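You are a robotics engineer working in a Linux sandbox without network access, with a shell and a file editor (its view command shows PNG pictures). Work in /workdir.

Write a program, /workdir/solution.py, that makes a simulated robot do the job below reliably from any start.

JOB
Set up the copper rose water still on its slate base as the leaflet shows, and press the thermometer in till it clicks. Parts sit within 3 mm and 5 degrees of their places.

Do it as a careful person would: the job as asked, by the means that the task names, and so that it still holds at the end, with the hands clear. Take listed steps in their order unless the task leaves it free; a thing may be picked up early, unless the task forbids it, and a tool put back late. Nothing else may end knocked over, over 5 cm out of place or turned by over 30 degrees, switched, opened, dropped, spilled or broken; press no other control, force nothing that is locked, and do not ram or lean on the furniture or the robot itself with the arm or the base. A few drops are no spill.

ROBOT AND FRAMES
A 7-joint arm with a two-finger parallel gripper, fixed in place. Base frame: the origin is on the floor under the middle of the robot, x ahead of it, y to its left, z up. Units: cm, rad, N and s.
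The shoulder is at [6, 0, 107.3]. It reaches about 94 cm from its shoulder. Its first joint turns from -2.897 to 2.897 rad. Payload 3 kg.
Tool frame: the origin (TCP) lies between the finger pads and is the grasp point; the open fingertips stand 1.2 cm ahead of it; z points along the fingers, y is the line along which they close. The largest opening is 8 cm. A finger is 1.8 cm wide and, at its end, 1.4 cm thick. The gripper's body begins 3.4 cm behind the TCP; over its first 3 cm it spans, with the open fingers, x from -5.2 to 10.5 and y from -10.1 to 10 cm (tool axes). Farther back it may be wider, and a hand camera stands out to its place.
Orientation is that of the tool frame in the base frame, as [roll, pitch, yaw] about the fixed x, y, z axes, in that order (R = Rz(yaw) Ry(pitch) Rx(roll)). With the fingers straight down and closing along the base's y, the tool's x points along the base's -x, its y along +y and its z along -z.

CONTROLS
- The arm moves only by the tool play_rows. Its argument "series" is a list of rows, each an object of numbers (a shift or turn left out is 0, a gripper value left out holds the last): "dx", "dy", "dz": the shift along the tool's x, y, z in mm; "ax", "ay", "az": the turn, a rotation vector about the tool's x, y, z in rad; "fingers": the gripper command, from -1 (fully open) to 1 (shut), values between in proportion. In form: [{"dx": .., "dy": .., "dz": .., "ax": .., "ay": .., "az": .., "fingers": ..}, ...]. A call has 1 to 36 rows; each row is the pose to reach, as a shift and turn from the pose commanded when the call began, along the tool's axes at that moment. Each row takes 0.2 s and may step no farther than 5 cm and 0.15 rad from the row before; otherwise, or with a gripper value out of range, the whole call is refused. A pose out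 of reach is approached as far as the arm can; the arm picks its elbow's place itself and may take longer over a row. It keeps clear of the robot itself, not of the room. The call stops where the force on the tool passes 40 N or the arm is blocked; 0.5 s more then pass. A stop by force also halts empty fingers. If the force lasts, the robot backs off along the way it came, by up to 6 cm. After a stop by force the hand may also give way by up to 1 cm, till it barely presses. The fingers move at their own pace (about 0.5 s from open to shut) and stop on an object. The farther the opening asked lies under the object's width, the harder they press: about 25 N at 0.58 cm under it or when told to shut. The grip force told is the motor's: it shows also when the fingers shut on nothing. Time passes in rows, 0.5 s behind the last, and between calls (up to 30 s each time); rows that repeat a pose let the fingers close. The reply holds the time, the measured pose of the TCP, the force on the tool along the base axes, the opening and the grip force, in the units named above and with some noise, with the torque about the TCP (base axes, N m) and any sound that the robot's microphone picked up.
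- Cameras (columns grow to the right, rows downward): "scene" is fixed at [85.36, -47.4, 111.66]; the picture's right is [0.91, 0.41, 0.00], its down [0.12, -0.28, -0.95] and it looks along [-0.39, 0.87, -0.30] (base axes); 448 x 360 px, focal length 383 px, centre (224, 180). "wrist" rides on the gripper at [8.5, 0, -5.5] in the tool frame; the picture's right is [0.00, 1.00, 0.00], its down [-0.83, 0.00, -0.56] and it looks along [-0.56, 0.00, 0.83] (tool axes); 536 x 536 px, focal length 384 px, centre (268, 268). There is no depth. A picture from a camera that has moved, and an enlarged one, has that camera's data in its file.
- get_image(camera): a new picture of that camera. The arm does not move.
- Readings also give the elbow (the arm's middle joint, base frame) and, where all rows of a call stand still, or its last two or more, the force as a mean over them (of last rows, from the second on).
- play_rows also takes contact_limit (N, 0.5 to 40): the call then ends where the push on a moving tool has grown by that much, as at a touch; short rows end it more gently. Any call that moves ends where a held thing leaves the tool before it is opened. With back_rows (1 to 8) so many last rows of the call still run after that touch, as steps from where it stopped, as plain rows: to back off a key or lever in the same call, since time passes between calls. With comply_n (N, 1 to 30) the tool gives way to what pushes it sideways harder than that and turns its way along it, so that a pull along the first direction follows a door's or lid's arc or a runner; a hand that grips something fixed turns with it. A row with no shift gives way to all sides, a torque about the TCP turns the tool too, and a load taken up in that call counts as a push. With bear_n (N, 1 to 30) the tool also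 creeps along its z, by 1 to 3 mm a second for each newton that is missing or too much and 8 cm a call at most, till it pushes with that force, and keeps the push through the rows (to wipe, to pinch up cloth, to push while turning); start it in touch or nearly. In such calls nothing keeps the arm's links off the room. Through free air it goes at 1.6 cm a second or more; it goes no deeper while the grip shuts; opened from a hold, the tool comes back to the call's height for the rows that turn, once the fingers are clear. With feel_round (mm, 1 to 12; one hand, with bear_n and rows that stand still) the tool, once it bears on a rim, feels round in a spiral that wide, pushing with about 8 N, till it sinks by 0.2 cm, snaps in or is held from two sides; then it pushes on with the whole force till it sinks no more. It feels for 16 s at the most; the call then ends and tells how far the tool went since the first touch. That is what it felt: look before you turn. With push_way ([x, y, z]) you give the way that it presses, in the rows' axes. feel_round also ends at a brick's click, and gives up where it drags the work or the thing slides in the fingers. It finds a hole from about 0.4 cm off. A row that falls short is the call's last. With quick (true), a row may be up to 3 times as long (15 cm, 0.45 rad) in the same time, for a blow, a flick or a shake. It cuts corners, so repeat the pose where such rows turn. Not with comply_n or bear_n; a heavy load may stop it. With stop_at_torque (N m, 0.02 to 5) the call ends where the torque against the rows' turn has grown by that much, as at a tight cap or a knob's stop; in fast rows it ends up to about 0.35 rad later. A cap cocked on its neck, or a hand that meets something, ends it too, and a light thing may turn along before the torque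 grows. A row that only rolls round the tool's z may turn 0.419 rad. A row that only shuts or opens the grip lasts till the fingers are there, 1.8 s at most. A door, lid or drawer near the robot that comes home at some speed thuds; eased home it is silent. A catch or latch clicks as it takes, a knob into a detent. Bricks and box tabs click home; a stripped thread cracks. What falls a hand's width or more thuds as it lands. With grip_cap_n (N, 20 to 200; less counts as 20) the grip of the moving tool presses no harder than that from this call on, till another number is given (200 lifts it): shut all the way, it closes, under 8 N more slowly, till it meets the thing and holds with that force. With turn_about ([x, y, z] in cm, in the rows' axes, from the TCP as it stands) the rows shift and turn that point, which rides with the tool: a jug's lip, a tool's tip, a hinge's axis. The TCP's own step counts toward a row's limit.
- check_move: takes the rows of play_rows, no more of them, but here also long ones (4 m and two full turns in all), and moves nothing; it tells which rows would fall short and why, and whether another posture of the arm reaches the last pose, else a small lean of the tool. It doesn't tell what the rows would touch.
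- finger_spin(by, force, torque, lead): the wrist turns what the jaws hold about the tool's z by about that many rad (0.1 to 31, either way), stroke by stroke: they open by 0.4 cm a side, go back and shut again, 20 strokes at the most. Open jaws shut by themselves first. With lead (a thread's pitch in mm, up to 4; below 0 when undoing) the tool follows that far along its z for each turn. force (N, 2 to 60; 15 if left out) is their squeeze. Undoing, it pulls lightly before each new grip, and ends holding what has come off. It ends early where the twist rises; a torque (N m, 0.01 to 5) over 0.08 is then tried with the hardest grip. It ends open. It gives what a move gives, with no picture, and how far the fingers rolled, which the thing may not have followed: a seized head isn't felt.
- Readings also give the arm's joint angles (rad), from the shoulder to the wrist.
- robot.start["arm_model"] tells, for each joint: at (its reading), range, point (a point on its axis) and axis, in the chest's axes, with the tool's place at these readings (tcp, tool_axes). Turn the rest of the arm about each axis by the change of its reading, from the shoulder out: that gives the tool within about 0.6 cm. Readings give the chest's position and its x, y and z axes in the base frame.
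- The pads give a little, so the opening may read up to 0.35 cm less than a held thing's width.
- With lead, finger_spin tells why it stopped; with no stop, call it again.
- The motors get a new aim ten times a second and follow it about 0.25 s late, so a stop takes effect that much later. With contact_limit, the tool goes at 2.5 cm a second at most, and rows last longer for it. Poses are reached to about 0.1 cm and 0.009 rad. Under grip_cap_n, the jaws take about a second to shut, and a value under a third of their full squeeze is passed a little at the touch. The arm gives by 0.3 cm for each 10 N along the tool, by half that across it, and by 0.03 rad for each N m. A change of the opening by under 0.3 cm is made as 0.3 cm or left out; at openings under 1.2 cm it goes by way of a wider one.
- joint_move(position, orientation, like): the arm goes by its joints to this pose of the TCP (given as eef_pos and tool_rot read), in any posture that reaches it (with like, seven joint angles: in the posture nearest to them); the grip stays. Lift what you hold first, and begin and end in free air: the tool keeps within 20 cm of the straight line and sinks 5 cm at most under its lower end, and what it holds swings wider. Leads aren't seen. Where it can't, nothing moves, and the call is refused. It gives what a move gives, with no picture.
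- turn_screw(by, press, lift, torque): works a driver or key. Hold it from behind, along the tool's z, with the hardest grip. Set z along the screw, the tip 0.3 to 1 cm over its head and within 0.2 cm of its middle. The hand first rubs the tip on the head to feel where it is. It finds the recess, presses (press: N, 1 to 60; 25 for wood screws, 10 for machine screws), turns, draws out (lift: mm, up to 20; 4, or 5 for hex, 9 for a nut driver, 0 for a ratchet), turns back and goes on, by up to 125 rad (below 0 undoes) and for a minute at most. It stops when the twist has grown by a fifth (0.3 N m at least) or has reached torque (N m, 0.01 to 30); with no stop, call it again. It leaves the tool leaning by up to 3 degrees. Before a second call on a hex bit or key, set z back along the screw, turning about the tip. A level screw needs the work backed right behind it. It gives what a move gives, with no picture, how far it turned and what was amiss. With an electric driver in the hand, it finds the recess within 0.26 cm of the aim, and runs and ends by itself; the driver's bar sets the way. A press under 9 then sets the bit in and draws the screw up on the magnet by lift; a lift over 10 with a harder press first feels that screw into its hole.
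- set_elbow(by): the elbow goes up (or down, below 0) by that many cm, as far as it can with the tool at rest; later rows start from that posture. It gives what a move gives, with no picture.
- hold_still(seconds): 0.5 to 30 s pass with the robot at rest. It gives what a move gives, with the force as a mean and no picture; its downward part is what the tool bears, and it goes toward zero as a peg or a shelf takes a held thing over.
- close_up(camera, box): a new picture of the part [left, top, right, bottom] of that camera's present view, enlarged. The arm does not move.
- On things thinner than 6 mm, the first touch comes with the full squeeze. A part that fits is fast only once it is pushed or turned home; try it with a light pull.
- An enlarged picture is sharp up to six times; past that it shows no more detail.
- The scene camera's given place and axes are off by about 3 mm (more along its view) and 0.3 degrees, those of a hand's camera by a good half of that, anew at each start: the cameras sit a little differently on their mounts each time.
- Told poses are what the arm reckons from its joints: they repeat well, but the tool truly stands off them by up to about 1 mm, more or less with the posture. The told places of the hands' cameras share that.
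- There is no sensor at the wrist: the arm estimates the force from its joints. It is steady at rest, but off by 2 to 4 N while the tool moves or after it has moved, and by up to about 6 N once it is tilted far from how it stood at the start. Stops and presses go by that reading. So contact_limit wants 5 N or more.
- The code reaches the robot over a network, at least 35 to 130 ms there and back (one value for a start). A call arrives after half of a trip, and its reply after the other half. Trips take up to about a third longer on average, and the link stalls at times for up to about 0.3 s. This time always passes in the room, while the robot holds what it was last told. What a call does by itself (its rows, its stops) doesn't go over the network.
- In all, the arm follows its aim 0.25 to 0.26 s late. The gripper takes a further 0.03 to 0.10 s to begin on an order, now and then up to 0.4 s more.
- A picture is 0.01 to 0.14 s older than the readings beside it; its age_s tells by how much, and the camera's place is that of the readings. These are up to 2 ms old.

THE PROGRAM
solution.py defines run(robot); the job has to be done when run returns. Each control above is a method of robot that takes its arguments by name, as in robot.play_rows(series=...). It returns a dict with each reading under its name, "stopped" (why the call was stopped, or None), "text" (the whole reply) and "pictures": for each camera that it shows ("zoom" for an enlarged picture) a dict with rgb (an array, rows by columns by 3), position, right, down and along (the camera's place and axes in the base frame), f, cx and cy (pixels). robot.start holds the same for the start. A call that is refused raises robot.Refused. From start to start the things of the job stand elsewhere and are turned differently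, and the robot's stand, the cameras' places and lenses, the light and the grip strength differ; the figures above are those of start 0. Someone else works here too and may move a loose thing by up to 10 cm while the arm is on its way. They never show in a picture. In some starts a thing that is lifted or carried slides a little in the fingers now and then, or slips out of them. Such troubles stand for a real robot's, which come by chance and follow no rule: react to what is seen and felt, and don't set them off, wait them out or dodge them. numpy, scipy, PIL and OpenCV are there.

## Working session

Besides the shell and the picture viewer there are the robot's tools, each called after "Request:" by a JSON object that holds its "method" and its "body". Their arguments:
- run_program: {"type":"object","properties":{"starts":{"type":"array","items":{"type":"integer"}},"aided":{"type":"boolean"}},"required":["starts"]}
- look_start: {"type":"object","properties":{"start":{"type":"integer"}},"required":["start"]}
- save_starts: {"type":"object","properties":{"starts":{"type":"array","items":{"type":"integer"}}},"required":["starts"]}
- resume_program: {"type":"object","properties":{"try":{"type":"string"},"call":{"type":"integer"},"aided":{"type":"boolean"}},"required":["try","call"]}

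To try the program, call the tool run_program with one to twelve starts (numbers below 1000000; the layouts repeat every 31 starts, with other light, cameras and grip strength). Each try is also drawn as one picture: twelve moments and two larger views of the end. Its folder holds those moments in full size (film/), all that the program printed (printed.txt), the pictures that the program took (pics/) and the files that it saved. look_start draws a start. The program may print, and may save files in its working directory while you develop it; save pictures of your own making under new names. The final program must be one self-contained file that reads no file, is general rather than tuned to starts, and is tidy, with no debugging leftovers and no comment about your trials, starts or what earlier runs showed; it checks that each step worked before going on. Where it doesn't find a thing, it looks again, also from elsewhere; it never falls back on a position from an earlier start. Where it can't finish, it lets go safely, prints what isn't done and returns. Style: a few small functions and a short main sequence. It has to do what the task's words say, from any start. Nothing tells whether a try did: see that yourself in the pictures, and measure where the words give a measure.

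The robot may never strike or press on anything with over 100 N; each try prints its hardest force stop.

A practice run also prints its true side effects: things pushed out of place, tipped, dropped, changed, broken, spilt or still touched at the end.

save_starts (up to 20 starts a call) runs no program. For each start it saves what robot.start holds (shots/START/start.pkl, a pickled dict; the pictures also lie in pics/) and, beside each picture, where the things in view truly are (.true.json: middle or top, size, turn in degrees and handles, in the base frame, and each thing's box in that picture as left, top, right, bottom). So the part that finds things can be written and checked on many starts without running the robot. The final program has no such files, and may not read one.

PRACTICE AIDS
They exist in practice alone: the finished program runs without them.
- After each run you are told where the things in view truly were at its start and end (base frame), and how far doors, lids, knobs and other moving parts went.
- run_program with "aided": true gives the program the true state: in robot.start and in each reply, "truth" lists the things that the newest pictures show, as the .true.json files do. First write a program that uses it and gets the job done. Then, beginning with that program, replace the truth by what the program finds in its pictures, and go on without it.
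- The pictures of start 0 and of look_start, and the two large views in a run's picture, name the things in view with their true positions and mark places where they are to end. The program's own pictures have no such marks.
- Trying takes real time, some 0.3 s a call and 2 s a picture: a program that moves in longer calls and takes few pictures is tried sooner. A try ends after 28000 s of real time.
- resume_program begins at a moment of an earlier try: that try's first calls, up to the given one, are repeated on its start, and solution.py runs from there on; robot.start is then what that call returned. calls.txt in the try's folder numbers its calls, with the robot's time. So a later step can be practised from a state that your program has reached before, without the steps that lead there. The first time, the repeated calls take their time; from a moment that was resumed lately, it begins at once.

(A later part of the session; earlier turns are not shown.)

```bash
cd /workdir && wc -l src/* && cat src/10_parts.py src/11_shapes.py src/12_kit.py
```

```text
   91 src/10_parts.py
   30 src/11_shapes.py
   72 src/12_kit.py
  247 src/20_vision.py
  150 src/30_arm.py
   85 src/40_bench.py
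  174 src/50_find.py
   94 src/60_plan.py
  215 src/70_handle.py
 1158 total
"""Sets up the copper rose water still on its slate base and presses the thermometer home.

Every part is described by the outline of its turned surfaces. The hand camera fits these outlines
to its pictures: on the table to find a part, in the fingers to see how it is held, and on the
still to check that it sits. Lengths are in cm, angles in rad, poses are 4 x 4 matrices.
"""
from collections import namedtuple
from itertools import takewhile

import cv2
import numpy as np
from scipy.ndimage import maximum_filter1d, minimum_filter
from scipy.spatial import cKDTree
from scipy.spatial.transform import Rotation

# ------------------------------------------------------------------------------------------ poses


def pose(at=(0, 0, 0), turn=(0, 0, 0)):
    """The pose with this origin and rotation vector."""
    result = np.eye(4)
    result[:3, :3] = Rotation.from_rotvec(turn).as_matrix()
    result[:3, 3] = at
    return result


def apply(frame, points):
    return np.asarray(points, float) @ frame[:3, :3].T + frame[:3, 3]


def nudged(frame, step):
    """The pose shifted by step[:3] and turned by step[3:], both along its own axes."""
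    return frame @ pose(step[:3], step[3:])


def raised(frame, height):
    return pose((0, 0, height)) @ frame


def turned(frame, count, about):
    """The pose, turned in count steps round the vertical through about."""
    return [pose(about, (0, 0, 2 * np.pi * k / count)) @ pose(-about) @ frame for k in range(count)]


def turn_of(frame):
    return Rotation.from_matrix(frame[:3, :3]).as_rotvec()


def yaw_of(frame):
    return np.arctan2(frame[1, 0], frame[0, 0])


def lean_of(frame):
    return np.arccos(np.clip(frame[2, 2], -1, 1))


def unit(vectors):
    return vectors / (np.linalg.norm(vectors, axis=-1, keepdims=True) + 1e-12)


def grid(*axes):
    return np.stack(np.meshgrid(*axes), -1).reshape(-1, len(axes)).astype(float)


inv = np.linalg.inv

# ---------------------------------------------------------------------------------------- the kit

Lathe = namedtuple("Lathe", "profile frame drawn")


def lathe(numbers, at=(0, 0, 0), turn=(0, 0, 0), drawn="all"):
    """A turned body. Its profile (r, z, r, z, ...) runs out along the foot, up, and back inside.

    drawn tells which of its edges show in pictures: "all", "sides" or None.
    """
    return Lathe(np.reshape(numbers, (-1, 2)).astype(float), pose(at, turn), drawn)


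def thrice(numbers, radius, at=(0, 0, 0)):
    angles = np.radians([90, 210, 330])
    return [lathe(numbers, np.add(at, [radius * np.cos(a), radius * np.sin(a), 0])) for a in angles]


def stroke(start, end):
    """A straight line on the leaflet, which leans back from its foot."""
    a, b = apply(pose((0, 0, 0.5), (1.065, 0, 0)), [[*start, 0], [*end, 0]])
    turn = unit(np.cross([0, 0, 1], b - a)) * np.arccos(unit(b - a)[2])
    return lathe([.01, 0, .01, np.linalg.norm(b - a)], a, turn)


SHAPES = {
    "burner": [lathe([0, 0, 2.3, 0, 2.35, .08, 2.35, 2.25, 2.05, 2.56, .89, 2.56, .89, 3.16, .64, 3.16, .54, 3.05, .54, 2.56, 0, 2.56])],
    "wick": [lathe([0, 0, .44, 0, .44, .57, 1.02, .57, 1.02, 1.6, .34, 1.6, .34, 1.96, .27, 1.96, .27, 2.38, 0, 2.38])],
    "ring": [lathe([4.11, 0, 4.39, 0, 4.39, 6.57, 4.21, 6.57, 4.11, 6.46, 4.11, 0])],
    "boiler": [lathe([0, 0, 4.0, 0, 4.0, .72, 4.6, .72, 4.79, 1.2, 4.78, 3.55, 4.5, 4.56, 3.6, 5.45, 2.79, 5.79, 2.79, 7.58, 2.67, 7.58, 2.54, 7.39, 2.54, 5.79, 2.08, 5.79])],
    "sieve": [lathe([0, 0, 2.45, 0, 2.45, .2, .55, .2, .55, 1.68, .45, 1.78, 0, 1.78])],
    "column": [lathe([2.21, 0, 2.44, 0, 2.44, 1.0, 2.84, 1.0, 2.84, 1.4, 2.74, 1.5, 2.74, 5.7, 2.84, 5.7, 2.84, 6.2, 2.67, 6.2, 2.55, 6.07, 2.55, 1.4, 2.21, 1.4, 2.21, 0])],
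    "basket": [lathe([0, 0, 2.3, 0, 2.44, .14, 2.44, 3.2, 2.36, 3.2, 2.36, 2.9]), lathe([2.35, 3.0, .55, 3.0], drawn=None), lathe([.55, 3.3, .55, 5.48, .45, 5.58, 0, 5.58])],
    "helmet": [lathe([0, 0, 2.44, 0, 2.44, 1.0, 2.85, 1.0, 3.35, 1.56, 3.58, 2.2, 3.33, 3.0, 2.52, 3.76, .9, 4.59, .9, 6.18, .65, 6.18, .5, 6.03, .5, 4.1])],
    "bottle": [lathe([0, 0, 1.65, 0, 1.86, .22, 1.86, 1.39]), lathe([1.87, 1.39, 1.87, 4.17]), lathe([1.86, 4.17, 1.86, 4.66, 1.67, 5.14, 1.35, 5.4, .89, 5.62, .89, 6.77, .6, 6.77, .49, 5.82])],
    "funnel": [lathe([0, 0, .45, 0, .45, 1.49, .95, 1.49, .95, 1.8, 2.1, 3.08, 2.1, 4.08, 2.03, 4.08, 2.03, 3.11, .33, 1.58, .33, 0])],
    "tripod": [lathe([3.68, 10.32, 4.05, 10.32, 4.05, 12.3, 3.78, 12.3, 3.68, 12.19, 3.68, 10.32])] + thrice([0, 0, .39, 0, .39, 11.9, .3, 12.0, 0, 12.0], 4.55),
    "pot": [lathe([.5, 0, 3.57, 0, 3.57, 1.0, 4.04, 1.0, 4.04, 1.3, 3.85, 1.55, 3.85, 7.3, 4.02, 7.5, 4.02, 7.75, 3.78, 7.75, 3.67, 7.63, 3.67, .5, 1.0, .5, 1.0, 1.2, .75, 1.2, .5, .9, .5, 0])],
    "coil": [lathe([0, 0, .42, 0, .42, 2.5, 1.04, 2.5, 1.04, 2.85, 0, 2.85]), lathe([0, 8.36, .8, 8.36, .8, 9.8]), lathe([.8, 9.8, .8, 11.38, .69, 11.38, .51, 11.2, .51, 10.0]),
             lathe([2.25, 3.25, 2.6, 3.65, 2.6, 6.95, 2.25, 7.35, 1.93, 6.95, 1.93, 3.65, 2.25, 3.25], drawn=None), lathe([2.61, 3.65, 2.61, 6.85]),
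             *(lathe([2.62, z, 2.62, z + .01]) for z in (4.45, 5.25, 6.05))],
    "lid": [lathe([.89, 0, 3.55, 0, 3.55, .58, 3.99, .58, 3.99, .76, 1.25, .76, 1.25, 2.18, .89, 2.18, .89, 0])],
    "pipe": [lathe([0, 2.08, .43, 2.08, .43, 3.2, .84, 3.2, .84, 3.67, .47, 3.67], (-7.75, 0, 0)), lathe([.47, 3.67, .47, 4.7], (-7.75, 0, 0), drawn="sides"),
             lathe([0, 0, .43, 0, .43, 1.16, .84, 1.16, .84, 1.61, .47, 1.61], (7.75, 0, 0)), lathe([.47, 1.61, .47, 4.7], (7.75, 0, 0), drawn="sides"),
             lathe([.47, -6.6, .47, 6.6], (0, 0, 5.76), (0, np.pi / 2, 0), "sides"),
             lathe([0, 5.18, .78, 5.18, .78, 6.4]), lathe([.78, 6.4, .78, 7.65, .51, 7.65, .4, 7.51, .4, 6.4])],
    "thermometer": [lathe([0, 0, .32, 0, .32, 1.09, .7, 1.09, .7, 1.47, 1.5, 1.47, 1.5, 2.55, 1.36, 2.68, 0, 2.68])],
}
SLATE = ([lathe([4.9, 0, 4.9, .6, 4.62, .6, 4.5, .48, 4.5, 0], (-7.75, 0, 0)),
          lathe([2.8, 0, 2.8, .5, 2.57, .5, 2.45, .38, 2.45, 0], (-7.75, 0, 0)),
          lathe([2.3, 0, 2.3, .6, 2.07, .6, 1.95, .48, 1.95, 0], (7.75, 0, 0))]
         + thrice([.85, 0, .85, 1.2, .61, 1.2, .46, 1.05, .46, 0], 4.55, (7.75, 0, 0)))
LEAFLET = ([stroke((x0, y), (x1, y)) for x0, x1, y in ((-21, 21, 0), (7.4, 19.6, 1.4), (7.4, 19.6, 7))]
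           + [stroke((x, y0), (x, y1)) for x, y0, y1 in ((-21, 0, 18), (21, 0, 18), (7.4, 1.4, 7), (19.6, 1.4, 7))])


def middle_of(shape):
    return np.mean([apply(body.frame, [0, 0, body.profile[:, 1].mean()]) for body in shape], 0)


def skin(shape):
    """Points on the whole surface of a shape."""
    points = []
    for body in shape:
        for a, b in zip(body.profile, body.profile[1:]):
            for r, z in np.linspace(a, b, int(np.linalg.norm(b - a) / 0.3) + 2):
                angle = np.linspace(0, 2 * np.pi, int(20 * r) + 1, endpoint=False)
                points.append(apply(body.frame, np.c_[r * np.cos(angle), r * np.sin(angle), z + 0 * angle]))
    return np.vstack(points)


def boxes(*limits):
    """Points that fill these boxes (x from, x to, y from, y to, z from, z to)."""
    return np.vstack([grid(*[np.linspace(a, b, int((b - a) / 0.6) + 2) for a, b in np.reshape(box, (3, 2))]) for box in limits])


TABLE, SLATE_TOP, TOWER = 74.0, 75.8, 7.75
SKINS = {name: skin(shape) for name, shape in SHAPES.items()}
SKINS["slate"] = np.vstack([skin(SLATE), boxes([-14.6, 14.2, -6.5, 6.5, -1.8, 0],      # the slate itself
                                               [-7, 11, -18.5, -14.5, -1.8, 1.2],      # the rack
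                                               [27.6, 31.8, -16.1, -11.9, -1.8, 0.7],  # the block
                                               [-9.4, 8.9, -11.9, -9.1, -1.8, -1],     # the pipe's cradle
                                               [-9.4, -6.6, -11.9, -9.1, -1, 2.1],
                                               [6.1, 8.9, -11.9, -9.1, -1, 0],
                                               [-61, -37, 34, 34.5, -1.8, 11],         # the jars
                                               [-61, -37, 34, 42, -1.8, -1.5])])
SKINS["leaflet"] = np.vstack([apply(pose(turn=(1.065, 0, 0)), boxes([-21.5, 21.5, 0, 31, 0, 0.3])), boxes([-21.5, 21.5, 0, 20, 0, 0.3])])

# Where a part may wait in a holder, in the slate's frame.
HOLDERS = {"wick": (-4.8, -16.5, .6), "funnel": (.7, -16.5, -.3), "coil": (7.7, -16.5, -1.2),
           "thermometer": (29.7, -14, .1), "pipe": (-.27, -10.47, -1.2)}

# A place to hold a part: the height of the pads' middle, the width there, the radius if it is a wall
# that is pinched, and how much wider the fingers stand as they come and go.
Hold = namedtuple("Hold", "height width wall slack", defaults=(0, 1.3))

# The parts in the leaflet's order: what each goes on, how far its foot is above the foot of that, how
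# deep it goes in, and where to hold it. A second hold serves for turning it over.
Part = namedtuple("Part", "title on rise depth holds")
KIT = {
    "burner": Part("spirit burner", "slate", 0, 0.6, [Hold(1.8, 4.7), Hold(0.8, 4.7)]),
    "wick": Part("wick holder", "burner", 2.6, 0.6, [Hold(1.7, 2.05), Hold(1.0, 2.05)]),
    "ring": Part("stove ring", "slate", 0, 5.1, [Hold(5.6, 0.4, 4.22), Hold(1.0, 0.4, 4.22)]),
    "boiler": Part("boiler", "ring", 5.82, 0.7, [Hold(6.85, 5.55)]),
    "sieve": Part("sieve plate", "boiler", 5.78, 1.8, [Hold(1.4, 1.1, slack=0.6), Hold(0.1, 4.9)]),
    "column": Part("column", "boiler", 6.58, 1.4, [Hold(4.9, 5.7), Hold(2.0, 5.7)]),
    "basket": Part("petal basket", "column", 1.4, 4.8, [Hold(5.1, 1.1, slack=0.6), Hold(1.6, 4.9)]),
    "helmet": Part("helmet", "column", 5.2, 1.8, [Hold(5.7, 1.8), Hold(0.0, 4.9)]),
    "bottle": Part("bottle", "slate", 0, 1.2, [Hold(4.0, 3.7), Hold(1.5, 3.7)]),
    "funnel": Part("funnel", "bottle", 5.3, 1.5, [Hold(3.6, 4.2), Hold(3.0, 4.2)]),
    "tripod": Part("tripod", "slate", 0, 9.4, [Hold(11.4, 0.45, 3.83)]),
    "pot": Part("cooler pot", "tripod", 11.4, 0.9, [Hold(6.5, 0.45, 3.78), Hold(0.0, 7.15, slack=0.85)]),
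    "coil": Part("cooling coil", "pot", -0.96, 8.75, [Hold(10.2, 1.6), Hold(5.3, 5.2)]),
    "lid": Part("cooler lid", "coil", 8.15, 3.2, [Hold(2.0, 2.5), Hold(-0.4, 7.1, slack=0.9)]),
    "pipe": Part("swan neck pipe", "coil", 10.16, 1.2, [Hold(7.45, 1.56)]),
    "thermometer": Part("thermometer", "pipe", 6.6, 1.1, [Hold(1.95, 3.0), Hold(1.5, 3.0)]),
}
LEFT = ("burner", "wick", "ring", "boiler", "sieve", "column", "basket", "helmet")
TURNS = {"tripod": 3, "pipe": 1}        # the parts that are not round, and how many ways round they fit
RESTS = {"tripod": [(0, 0, 0), (1.44, 0, 0), (np.pi, 0, 0)], "pipe": [(0, 0, 0), (np.pi / 2, 0, 0), (-np.pi / 2, 0, 0)]}


def resting(name, frame, spot):
    """A part turned as in frame, with its middle over spot and its lowest point level with it."""
    points = apply(frame, SKINS[name])
    return pose(spot - [*apply(frame, middle_of(SHAPES[name]))[:2], points[:, 2].min()]) @ frame
```

```bash
cd /workdir && cat src/30_arm.py src/40_bench.py
```

```text
# ---------------------------------------------------------------------------------------- the arm

SHOULDER = np.array([6.0, 0.0, 107.3])
UPPER_ARM, FOREARM, FOREARM_KINK, WRIST_BACK, WRIST_ASIDE = 32.66, 39.28, 0.212, 20.7, 8.8
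CAMERA = pose((8.5, 0, -5.5), (0, -0.5978, 0)) @ pose(turn=(0, 0, np.pi / 2))
UP = np.array([0.0, 0.0, 1.0])


def tool_pose(at, heading, tilt=0.0):
    """Fingers down, the camera looking along heading; tilt swings the fingertips that way."""
    return pose(at, (0, 0, heading)) @ pose(turn=(0, np.pi - tilt, 0))


def bearing(point):
    return np.arctan2(point[1] - SHOULDER[1], point[0] - SHOULDER[0])


def polar(tool):
    """The tool's bearing, distance and height, its roll against that bearing, and the turn left over."""
    heading, side = np.arctan2(-tool[0, 1], tool[1, 1]), bearing(tool[:3, 3])
    roll = (heading - side + 2.36) % (2 * np.pi) - 2.36
    rest = turn_of(inv(tool_pose((0, 0, 0), heading)) @ tool)
    return np.r_[side, np.hypot(*(tool[:2, 3] - SHOULDER[:2])), tool[2, 3], roll, rest]


def from_polar(numbers):
    side, distance, height, roll = numbers[:4]
    at = (SHOULDER[0] + distance * np.cos(side), SHOULDER[1] + distance * np.sin(side), height)
    return tool_pose(at, side + roll) @ pose(turn=numbers[4:])


def between(start, end, stride=3.5, turn=0.12):
    """Poses from start to end that swing round the shoulder and roll the way the wrist allows."""
    a, b = polar(start), polar(end)
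    gap = np.abs(b - a)
    length = np.linalg.norm([gap[0] * max(a[1], b[1]), gap[1], gap[2]])
    angle = np.hypot(b[0] + b[3] - a[0] - a[3], np.linalg.norm(gap[4:]))
    count = int(max(length / stride, angle / turn)) + 1
    return [from_polar(a + (b - a) * k / count) for k in range(1, count + 1)]


def arm_balls(tool):
    """Balls (x, y, z, radius) round the wrist and forearm with the elbow up; None if out of reach."""
    ahead = tool[:3, 2]
    flange = tool[:3, 3] - WRIST_BACK * ahead
    last_joint = np.linspace(-3.4, 1.8, 131)[:, None]
    axle = np.cos(last_joint) * tool[:3, 1] + np.sin(last_joint) * tool[:3, 0]
    outward = np.sin(last_joint) * tool[:3, 1] - np.cos(last_joint) * tool[:3, 0]
    wrist = flange - WRIST_ASIDE * outward
    span, line = np.linalg.norm(wrist - SHOULDER, axis=1, keepdims=True), unit(wrist - SHOULDER)
    under = unit(line * line[:, 2:] - UP)
    dip = FOREARM_KINK + np.arccos(np.clip((FOREARM ** 2 + span ** 2 - UPPER_ARM ** 2) / (2 * FOREARM * span), -1, 1))
    forearm = np.cos(dip) * line + np.sin(dip) * under
    skew, twist = np.abs((axle * forearm).sum(1)), (axle * np.cross(line, under)).sum(1)
    k = np.argmin(skew - 0.1 * twist)
    bend = np.arctan2(forearm[k] @ outward[k], forearm[k] @ ahead)
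    if not (23 < span[k] < 71.3 and bend > -0.35 and skew[k] < 0.04 and twist[k] > 0.3):
        return None
    wrist, axle, forearm = wrist[k], axle[k], forearm[k]
    centres = [flange + 7 * ahead, flange, wrist, wrist + 7.5 * axle, wrist - 10 * forearm + 8 * axle,
               wrist - 20 * forearm + 4 * axle, wrist - 29 * forearm]
    return np.c_[centres, [5.5, 5.5, 5.5, 5.5, 4.5, 6, 6.5]]


HAND_BALLS = np.vstack([grid([-1.2, 0, 1.2], np.linspace(-9.2, 9.2, 15), [-4.4], [1.4]),
                        grid([-1.6, 1.6], np.linspace(-9.0, 9.0, 9), [-7, -10, -13], [1.9]),
                        grid([-4.2], [-0.8, 0.8], [-5.2, -7.2], [1.5]),
                        [[9.1, 0, -6.6, 2.5], [6.5, 0, -8, 1.2], [4.5, 0, -9, 1.2]]])
FINGER_BALLS = np.vstack([grid([-0.55, 0, 0.55], [0.35, 1.05], [0.85, 0.3, -0.3], [0.4]),
                          grid([-0.6, 0, 0.6], [1.35], [-1.2], [0.55]),
                          grid([-0.55, 0.55], [1.9], [-2.0, -2.9], [0.8])])


def hand_balls(opening):
    finger = FINGER_BALLS + [0, opening / 2, 0, 0]
    return np.vstack([HAND_BALLS, finger, finger * [1, -1, 1, 1]])


def carried(frame, balls):
    return np.c_[apply(frame, balls[:, :3]), balls[:, 3]]


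class Trouble(Exception):
    """A step did not work out."""


class Hand:
    """The robot's moves and pictures, in terms of poses."""

    def __init__(self, robot):
        self.robot, self.mount = robot, np.eye(4)
        self.held, self.grip = None, None       # the part in the fingers, and how it is held
        self.clicked = set()                    # the parts that were heard to click home
        self.note(robot.start)

    def note(self, reply, sent=None):
        """Takes in the readings. Rows count from the arm's aim, which lies near the pose sent if that was reached."""
        self.tool = self.aim = pose(reply["eef_pos"], Rotation.from_euler("xyz", reply["tool_rot"]).as_rotvec())
        self.opening, self.reply = reply["grip_width"], reply
        if any(sound in reply.get("text", "").partition("heard:")[2] for sound in ("snap", "click")):
            self.clicked.add(self.held)
        if sent is not None and not reply["stopped"] and "out of reach" not in reply["text"]:
            lag = inv(self.tool) @ sent
            if np.abs(lag[:3, 3]).max() < 0.2 and np.abs(turn_of(lag)).max() < 0.02:
                self.aim = self.tool @ pose(0.7 * lag[:3, 3], 0.7 * turn_of(lag))

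    def empty(self):
        return self.opening < 0.08 or "left the tool" in self.reply["text"]

    def follow(self, poses, opening=None, **options):
        """Goes through the poses. Returns whether nothing stopped it."""
        while poses:
            steps = list(takewhile(lambda step: np.linalg.norm(turn_of(step)) < 2.6, inv(self.aim) @ np.array(poses[:36])))
            rows = [dict(zip(("dx", "dy", "dz", "ax", "ay", "az"), map(float, [*(10 * s[:3, 3]), *turn_of(s)]))) for s in steps]
            if opening is not None:
                rows = [dict(row, fingers=float(np.clip(1 - opening / 4, -1, 1))) for row in rows]
            self.note(self.robot.play_rows(series=rows, **options), poses[len(rows) - 1])
            if self.held and self.empty():
                raise Trouble("it slipped out of the fingers")
            if self.reply["stopped"] or "out of reach" in self.reply["text"]:
                return not self.reply["stopped"]
            poses = poses[len(rows):]
        return True

    def go(self, goal, stride=3.5, **options):
        return self.follow(between(self.aim, goal, stride) + [goal], **options)

    def set_jaws(self, opening, **options):
        self.follow([self.aim], opening, **options)

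    def raise_elbow(self):
        """On long ways the elbow sinks to one side, where it might meet things."""
        if abs(self.reply["joint angles"][2]) > 0.4:
            self.note(self.robot.set_elbow(by=30))

    def look(self, around=None):
        """A picture at rest, enlarged to the points around if they are given."""
        if around is None:
            data = self.robot.get_image(camera="wrist")["pictures"]["wrist"]
        else:
            lens = self.robot.start["pictures"]["wrist"]
            local, size = apply(inv(self.tool @ CAMERA), around), lens["rgb"].shape[0]
            pixels = np.clip(lens["f"] * local[:, :2] / np.maximum(local[:, 2:], 1) + size / 2, 0, size)
            width = int(np.clip(np.ptp(pixels, axis=0).max(), size / 3, size))
            corner = np.clip((pixels.min(0) + pixels.max(0) - width) / 2, 0, size - width).astype(int).tolist()
            box = corner + [corner[0] + width, corner[1] + width]
            data = self.robot.close_up(camera="wrist", box=box)["pictures"]["zoom"]
        return Picture(data, self.tool, self.opening, self.mount)


# ---------------------------------------------------------------------------- finding a way round


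class Bench:
    """The poses of the things on the table, and the names of the parts that are in place."""

    def __init__(self):
        self.poses, self.done = {}, []

    def missing(self):
        return [name for name in KIT if name not in self.poses]

    def near(self, frame, but):
        """The (shape, pose) pairs that may hide a thing at frame."""
        return [(SHAPES[name], place) for name, place in self.poses.items()
                if name in SHAPES and name != but and np.hypot(*(place - frame)[:2, 3]) < 14]

    def gauge(self, but=None, extra=np.zeros((1, 3))):
        """A function that tells how far balls are from the table, its things and the extra points."""
        tree = cKDTree(np.vstack([apply(place, SKINS[name]) for name, place in self.poses.items() if name != but] + [extra]))
        return lambda balls: np.minimum(tree.query(balls[:, :3], distance_upper_bound=10)[0], balls[:, 2] - TABLE) - balls[:, 3]


def robot_balls(tool, hand):
    """The balls of the arm and of the hand (given in the tool's frame); None if the pose is out of reach."""
    arm = arm_balls(tool)
    return None if arm is None else np.vstack([carried(tool, hand), arm])


def within_reach(tool):
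    """The pose, drawn in toward the shoulder as far as the arm needs."""
    numbers = polar(tool)
    while numbers[1] > 60 and arm_balls(from_polar(numbers)) is None:
        numbers[1] -= 0.5
    return from_polar(numbers)


def route(start, goal, balls, gaps, margin=2.0):
    """Poses that go up from start, over whatever is in the way, and down to goal."""
    line, heights = [start] + between(start, goal), []
    for tool in line:
        for _ in range(25):
            swept = robot_balls(within_reach(tool), balls)
            if gaps(carried(tool, balls) if swept is None else swept).min() > margin:
                break
            tool = raised(tool, 1.5)
        heights.append(tool[2, 3])
    heights = maximum_filter1d(heights, 3, mode="nearest")
    heights = np.minimum(np.maximum.accumulate(heights), np.maximum.accumulate(heights[::-1])[::-1])
    corners = [raised(tool, height - tool[2, 3]) for tool, height in zip(line, heights)]
    corners = [start, *(within_reach(tool) for a, b in zip([start] + corners, corners + [goal]) for tool in between(a, b, 4.0, 0.14))]
    return [tool for a, b in zip(corners, corners[1:] + [goal]) for tool in between(a, b, 4.2, 0.145)]


def travel(hand, bench, goal, opening=None):
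    """Takes the hand, and the part that it holds, to goal."""
    balls = hand_balls(max(hand.opening, opening or 0))
    if hand.held:
        balls = np.vstack([balls, np.insert(apply(hand.grip.part, SKINS[hand.held][::13]), 3, 0.3, 1)])
    for _ in range(3):
        if not hand.follow(route(hand.aim, goal, balls, bench.gauge(hand.held)), opening):
            raise Trouble(f"the arm was stopped on its way: {hand.reply['stopped']}")
        if np.abs(hand.tool - goal).max() < 0.5:
            return
    raise Trouble("the arm did not get where it was sent")


def viewpoint(bench, target, distance, roll, tilt):
    """A free pose from which the camera looks at target, as nearly with this roll and tilt as the arm allows."""
    gaps = bench.gauge()
    ways = grid(np.arange(0, 25, 4), np.arange(-0.75, 0.65, 0.15), [1, 0.6, 0.3, 0])
    for farther, leaning, share in ways[np.argsort(ways[:, 0] / 4 + np.abs(ways[:, 1] - tilt) - 4 * ways[:, 2])]:
        tool = tool_pose((0, 0, 0), bearing(target) + share * roll, leaning)
        tool[:3, 3] = target - apply(tool @ CAMERA, (distance + farther) * np.array([0, -0.12, 1]))
        balls = robot_balls(tool, hand_balls(8))
        if balls is not None and gaps(balls).min() > 3:
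            return tool
    raise Trouble("there is no place to look from")


def look_at(hand, bench, target, distance=40, roll=0.0, tilt=-0.45):
    travel(hand, bench, viewpoint(bench, target, distance, roll, tilt), opening=8)
    hand.raise_elbow()
    return hand.look()
```

```bash
cd /workdir && cat src/60_plan.py src/70_handle.py
```

```text
# -------------------------------------------------------------------------------- choosing a grip

HEADINGS = 24
SURFACES = {name: cKDTree(SKINS[name]) for name in KIT}

Grip = namedtuple("Grip", "part hold")      # the part's pose in the tool's frame, and where it is held


def seat_of(bench, name):
    """Where a part belongs: between its place in the leaflet and where the part under it was seen."""
    part = KIT[name]
    seat = bench.poses["slate"] @ pose((-TOWER if name in LEFT else TOWER, 0, 0))
    if name == "pipe":
        left, right = bench.poses["helmet"][:3, 3], bench.poses["coil"][:3, 3]
        return pose((*(left + right)[:2] / 2, right[2] + part.rise), (0, 0, np.arctan2(*(right - left)[1::-1])))
    if name == "thermometer":
        return raised(bench.poses["pipe"], part.rise)
    if part.on != "slate":
        under = bench.poses[part.on][:3, 3]
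        seat[:3, 3] = under + (seat[:3, 3] - under) * [0.4, 0.4, 0] + [0, 0, part.rise]
    return seat


def seats_of(bench, name):
    """The turns of a part's seat that are all alike."""
    seat = seat_of(bench, name)
    return turned(seat, TURNS.get(name, HEADINGS), seat[:3, 3])


def spare_seats(bench, name, lean):
    """Poses on a clear spot within easy reach, with the part tipped up from how it lies till it leans so much."""
    spots = apply(bench.poses["slate"], grid(np.arange(-50, 51, 2), np.arange(-20, 21, 2), [TABLE - SLATE_TOP]))
    stretch = np.abs(np.linalg.norm((spots - SHOULDER)[:, :2], axis=1) - 54)
    spot = spots[np.argmax(free_room(bench, name)(spots, 12) - 0.5 * np.maximum(stretch - 12, 0))]
    frame = bench.poses[name]
    tipped = pose(turn=unit(np.cross(frame[:3, 2], UP)) * (lean_of(frame) - lean)) @ frame
    return turned(resting(name, tipped, spot), HEADINGS, spot)


def jaws(hold):
    return hold.width + hold.slack


def grips_at(hold, tilt, side, shift):
    """The grips all round a part, with the hand tilted from its axis and the pads shifted out and up."""
    tool = tool_pose((-shift[0] * np.sign(tilt), side * hold.wall, hold.height + shift[1]), 0, tilt) @ pose((0, 0, -0.3))
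    return [Grip(inv(pose(turn=(0, 0, 2 * np.pi * k / HEADINGS)) @ tool), hold) for k in range(HEADINGS)]


def backed(frame, grip, distance):
    """The tool's pose with the open fingers this far off a part at frame."""
    way = unit(0.1 * UP - np.sign(grip.part[2, 2]) * frame[:3, 2]) if grip.hold.wall else UP
    return pose(distance * way) @ frame @ inv(grip.part)


def awkwardness(name, frame, grip, gaps):
    """How hard it is to bring the hand to this grip on a part at frame; infinite if it can't be done."""
    tool, hand, cost = frame @ inv(grip.part), hand_balls(jaws(grip.hold)), 0.0
    if tool[2, 2] > -0.35:
        return np.inf
    for distance in (0, 1.5, 3.5, 6, 9):
        balls = robot_balls(backed(frame, grip, distance), hand)
        if balls is None:
            return np.inf
        room = gaps(balls) / np.minimum(1.5 * balls[:, 3], 3)
        own = SURFACES[name].query(apply(inv(frame), balls[:, :3]), distance_upper_bound=3)[0] - balls[:, 3]
        if min(room.min(), own.min()) < 0.1:
            return np.inf
        cost += np.sum(np.maximum(1 - room, 0) ** 2 * np.minimum(balls[:, 3], 3))
    return cost + 0.1 * (polar(tool)[3] - 0.3) ** 2 + 3 * (1 + tool[2, 2])


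def best_seat(name, seats, grip, gaps):
    """The cost of the seat that best suits a part held in this grip, and that seat."""
    return min(((awkwardness(name, seat, grip, gaps), seat) for seat in seats), key=lambda pair: pair[0])


def choose_grip(bench, name, seats, holds):
    """The grip that can best both pick the part and bring it to one of the seats, or None."""
    frame, gaps, least, best = bench.poses[name], bench.gauge(name), np.inf, None
    alike = name not in TURNS and lean_of(seats[0]) < 0.01      # every heading suits the seats equally well
    ways = [(6 * tilt ** 2 + 3 * sum(shift), hold, tilt, side, shift)
            for hold in holds for tilt in np.radians(np.arange(-170, 171, 10)) for side in ((1, -1) if hold.wall else (0,))
            for shift in ((0, 0), (0, 0.35), (0.45, 0), (0.45, 0.35))[:4 if tilt else 1]]
    for penalty, *way in sorted(ways, key=lambda way: way[0]):
        if least < penalty + 3:
            break
        picks = sorted(((penalty + awkwardness(name, frame, grip, gaps), grip) for grip in grips_at(*way)), key=lambda pair: pair[0])
        for cost, grip in picks[:1 if alike else None]:
            if cost < least and (cost := cost + best_seat(name, seats, grip, gaps)[0]) < least:
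                least, best = cost, grip
    return best




# ---------------------------------------------------------------------------------- handling parts

SQUEEZE, TOUCH = 25, 6      # N
STEM_IN = 0.74              # no higher than this above its seat, the thermometer's stem is in the socket


def see(hand, bench, name, frame, spread):
    """The pose and the score of a part near frame, from a close picture."""
    picture = hand.look(np.vstack([apply(frame, SKINS[name][::9]) + shift for shift in grid(*[[-0.7, 0.7]] * 3)]))
    return fit([picture], SHAPES[name], frame, spread, bench.near(frame, name))


def check_grip(hand):
    """Sees how the part really sits in the fingers, where it may have slid."""
    points = apply(hand.tool @ hand.grip.part, SKINS[hand.held][::9])
    picture = hand.look(np.vstack([points + shift for shift in grid(*[[-1.2, 1.2]] * 3)]))
    shape = [body._replace(frame=hand.grip.part @ body.frame) for body in SHAPES[hand.held]]
    near = fit([picture], shape, hand.tool, [.06, .03, .04, .01, .02, .015])
    far = fit([picture], shape, hand.tool, [.8, .1, 1.2, .03, .35, .03])
    frame, score = far if far[1] > near[1] + 0.05 else near
    if score < PRESENT:
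        raise Trouble("it can't be made out in the fingers")
    hand.grip = hand.grip._replace(part=inv(hand.tool) @ frame @ hand.grip.part)


def grasp(hand, bench, name, grip):
    """Takes a last look at a part from just above it, and closes the fingers on it."""
    frame, width = bench.poses[name], grip.hold.width
    travel(hand, bench, backed(frame, grip, 6), jaws(grip.hold))
    frame, score = see(hand, bench, name, frame, play(name, frame, 0.5))
    if score < PRESENT:
        raise Trouble("it is not where it was")
    bench.poses[name], tool = frame, backed(frame, grip, 0)
    hand.go(backed(frame, grip, 2.5), 1.5)
    hand.go(tool, 0.5, contact_limit=TOUCH)
    if np.abs(hand.tool - tool).max() > 0.35:
        raise Trouble("the fingers met something")
    hand.set_jaws(0, grip_cap_n=SQUEEZE)
    if not -0.45 * width ** 0.5 < hand.opening - width < 0.4:
        raise Trouble("the fingers did not close on it")
    centred = inv(hand.tool) @ frame
    centred[1, 3] = grip.part[1, 3]
    hand.held, hand.grip = name, grip._replace(part=centred)


def lift(hand):
    tool = hand.aim
    if not (hand.go(raised(tool, 4), 0.7) and hand.go(raised(tool, 8), 2)):
        raise Trouble(f"the lift was stopped: {hand.reply['stopped']}")
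    check_grip(hand)


def carry(hand, bench, seats, depth):
    """Brings the held part over the seat that suits its grip best. Returns that seat."""
    cost, seat = best_seat(hand.held, seats, hand.grip, bench.gauge(hand.held))
    if cost == np.inf:
        raise Trouble("it can't be set down as it is held")
    travel(hand, bench, raised(seat, depth + 2.5) @ inv(hand.grip.part))
    check_grip(hand)
    return seat


def above(hand, seat):
    """How far the held part is above seat."""
    return (hand.tool - seat @ inv(hand.grip.part))[2, 3]


def lower(hand, seat, depth):
    """Lowers the held part onto seat until it touches."""
    goal = seat @ inv(hand.grip.part)
    heights = [h for h in (depth + 0.3, 1.6) if h <= depth + 0.3]
    if all(hand.go(raised(goal, h), 0.5 if h > depth else 0.3, contact_limit=TOUCH) for h in heights):
        hand.go(raised(goal, -0.05), 0.15, contact_limit=TOUCH)


def set_in(hand, seat, depth):
    """Sets the held part into its seat, trying a little to each side if it catches."""
    for k in range(12):
        lower(hand, pose(0.075 * np.sqrt(k) * np.array([np.cos(2.4 * k), np.sin(2.4 * k), 0])) @ seat, depth)
        if above(hand, seat) < 0.25:
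            return
        hand.go(raised(seat, depth + 1) @ inv(hand.grip.part), 0.7)
        check_grip(hand)
    raise Trouble("it does not go in")


def press_in(hand, bench):
    """Feels for the socket with the thermometer's stem, then presses harder and harder until it clicks."""
    seat = pose(seat_of(bench, hand.held)[:3, 3], (0, 0, yaw_of(hand.tool @ hand.grip.part)))
    goal, down = seat @ inv(hand.grip.part), [float(x) for x in -hand.tool[2, :3]]
    hand.set_jaws(0, grip_cap_n=70)
    if above(hand, seat) > STEM_IN:
        lower(hand, seat, KIT[hand.held].depth)
    if above(hand, seat) > STEM_IN:
        hand.follow([hand.aim] * 4, bear_n=10, feel_round=3, push_way=down)
    if above(hand, seat) > STEM_IN:
        raise Trouble("it does not go in")
    hand.go(raised(goal, above(hand, seat)))
    for force in (10, 17, 24, 30):
        if hand.held not in hand.clicked:
            hand.follow([hand.aim] * 8, bear_n=force, push_way=down)
    hand.go(raised(hand.aim, 0.025 * hand.reply["ft_force"][2]))
    hand.go(raised(goal, above(hand, seat)))


def let_go(hand, bench):
    frame, grip = hand.tool @ hand.grip.part, hand.grip
    bench.poses[hand.held], hand.held = frame, None
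    hand.set_jaws(max(jaws(grip.hold), hand.opening + 0.6))
    back = hand.aim @ inv(backed(frame, grip, 0))
    hand.follow([back @ backed(frame, grip, distance) for distance in (0.4, 1, 1.7, 2.5, 4, 6, 6)])


def check_seat(hand, bench, name):
    """Sees that the part just let go sits where it belongs, and notes its place for the parts to come."""
    seat, top = seat_of(bench, name), KIT[name].holds[0].height * UP
    guess = pose(seat[:3, 3], (0, 0, yaw_of(bench.poses[name])))
    frame, score = see(hand, bench, name, guess, [.15, .15, .15, .03, .03, .02 * (name in TURNS)])
    offset = apply(frame, top) - apply(seat, top)
    if score < PRESENT or np.abs(offset).max() > 0.27 or lean_of(frame) > 0.07:
        raise Trouble("it does not sit in its place")
    if name == "thermometer" and name not in hand.clicked:
        raise Trouble("it has not clicked")
    bench.poses[name] = pose(seat[:3, 3] + offset * [1, 1, 0], (0, 0, yaw_of(frame)))
    bench.done.append(name)


def put_back(hand, bench):
    """Lowers the held part to where it was picked, or failing that straight down."""
    try:
        hand.go(within_reach(raised(hand.tool, 3)), 1)
        travel(hand, bench, raised(bench.poses[hand.held], 5) @ inv(hand.grip.part))
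        lower(hand, bench.poses[hand.held], 4)
    except Trouble:
        if not hand.empty():
            hand.go(raised(hand.tool, TABLE - hand.tool[2, 3]), 1, contact_limit=TOUCH)


def free_hand(hand, bench):
    """Leaves the hand empty and in free air, whatever has gone wrong."""
    if hand.held and not hand.empty():
        put_back(hand, bench)
    if hand.held:
        let_go(hand, bench)
    else:
        hand.set_jaws(hand.opening + 0.6)
        hand.go(within_reach(raised(hand.tool, 6)), 1)


# ---------------------------------------------------------------------------------------- the job


def set_aside(hand, bench, name):
    """Moves a part that no grip can bring to its seat to a clear spot: upright if it can, else on its side."""
    points = SKINS[name]
    tipping = np.arctan2(np.ptp(points[points[:, 2] < 0.1, 1]) / 2, points[:, 2].mean())
    for lean in (0, *np.arange(0.35, tipping - 0.2, 0.35), np.pi / 2):
        seats = spare_seats(bench, name, lean)
        if grip := choose_grip(bench, name, seats, KIT[name].holds):
            grasp(hand, bench, name, grip)
            lift(hand)
            lower(hand, raised(carry(hand, bench, seats, 1), -0.2), 1)
            let_go(hand, bench)
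            return find_again(hand, bench, name)
    raise Trouble("there is no way to grip it")


def fit_part(hand, bench, name):
    """Takes one part to its seat."""
    look_over(hand, bench, name)
    part, seats = KIT[name], seats_of(bench, name)
    grip = choose_grip(bench, name, seats, part.holds[:1])
    if grip is None:
        return set_aside(hand, bench, name)
    grasp(hand, bench, name, grip)
    if name != "thermometer":
        lift(hand)
        set_in(hand, carry(hand, bench, seats, part.depth), part.depth)
    else:
        if np.linalg.norm((bench.poses[name] - seats[0])[:3, 3]) > 1:     # once in the socket, it would lift the pipe
            lift(hand)
            carry(hand, bench, seats, part.depth)
        press_in(hand, bench)
    let_go(hand, bench)
    check_seat(hand, bench, name)


def assemble(hand, bench, tries=7):
    """Fits the parts in the leaflet's order. After trouble it finds the part anew and starts over with it."""
    tried = []
    while name := next((name for name in KIT if name not in bench.done), None):
        if tried.count(name) == tries:
            raise Trouble(f"the {KIT[name].title} could not be fitted")
        tried.append(name)
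        try:
            fit_part(hand, bench, name)
        except Trouble as trouble:
            print(f"{KIT[name].title}: {trouble}")
            free_hand(hand, bench)
            find_again(hand, bench, name)
            review(hand, bench)


def run(robot):
    hand, bench = Hand(robot), Bench()
    try:
        find_slate(hand, bench)
        survey(hand, bench)
        assemble(hand, bench)
    except (Trouble, robot.Refused) as trouble:
        print(f"Stopped: {trouble}. Not fitted:", ", ".join(KIT[name].title for name in KIT if name not in bench.done))
        free_hand(hand, bench)
    hand.go(within_reach(raised(hand.tool, 8)), opening=8)
```

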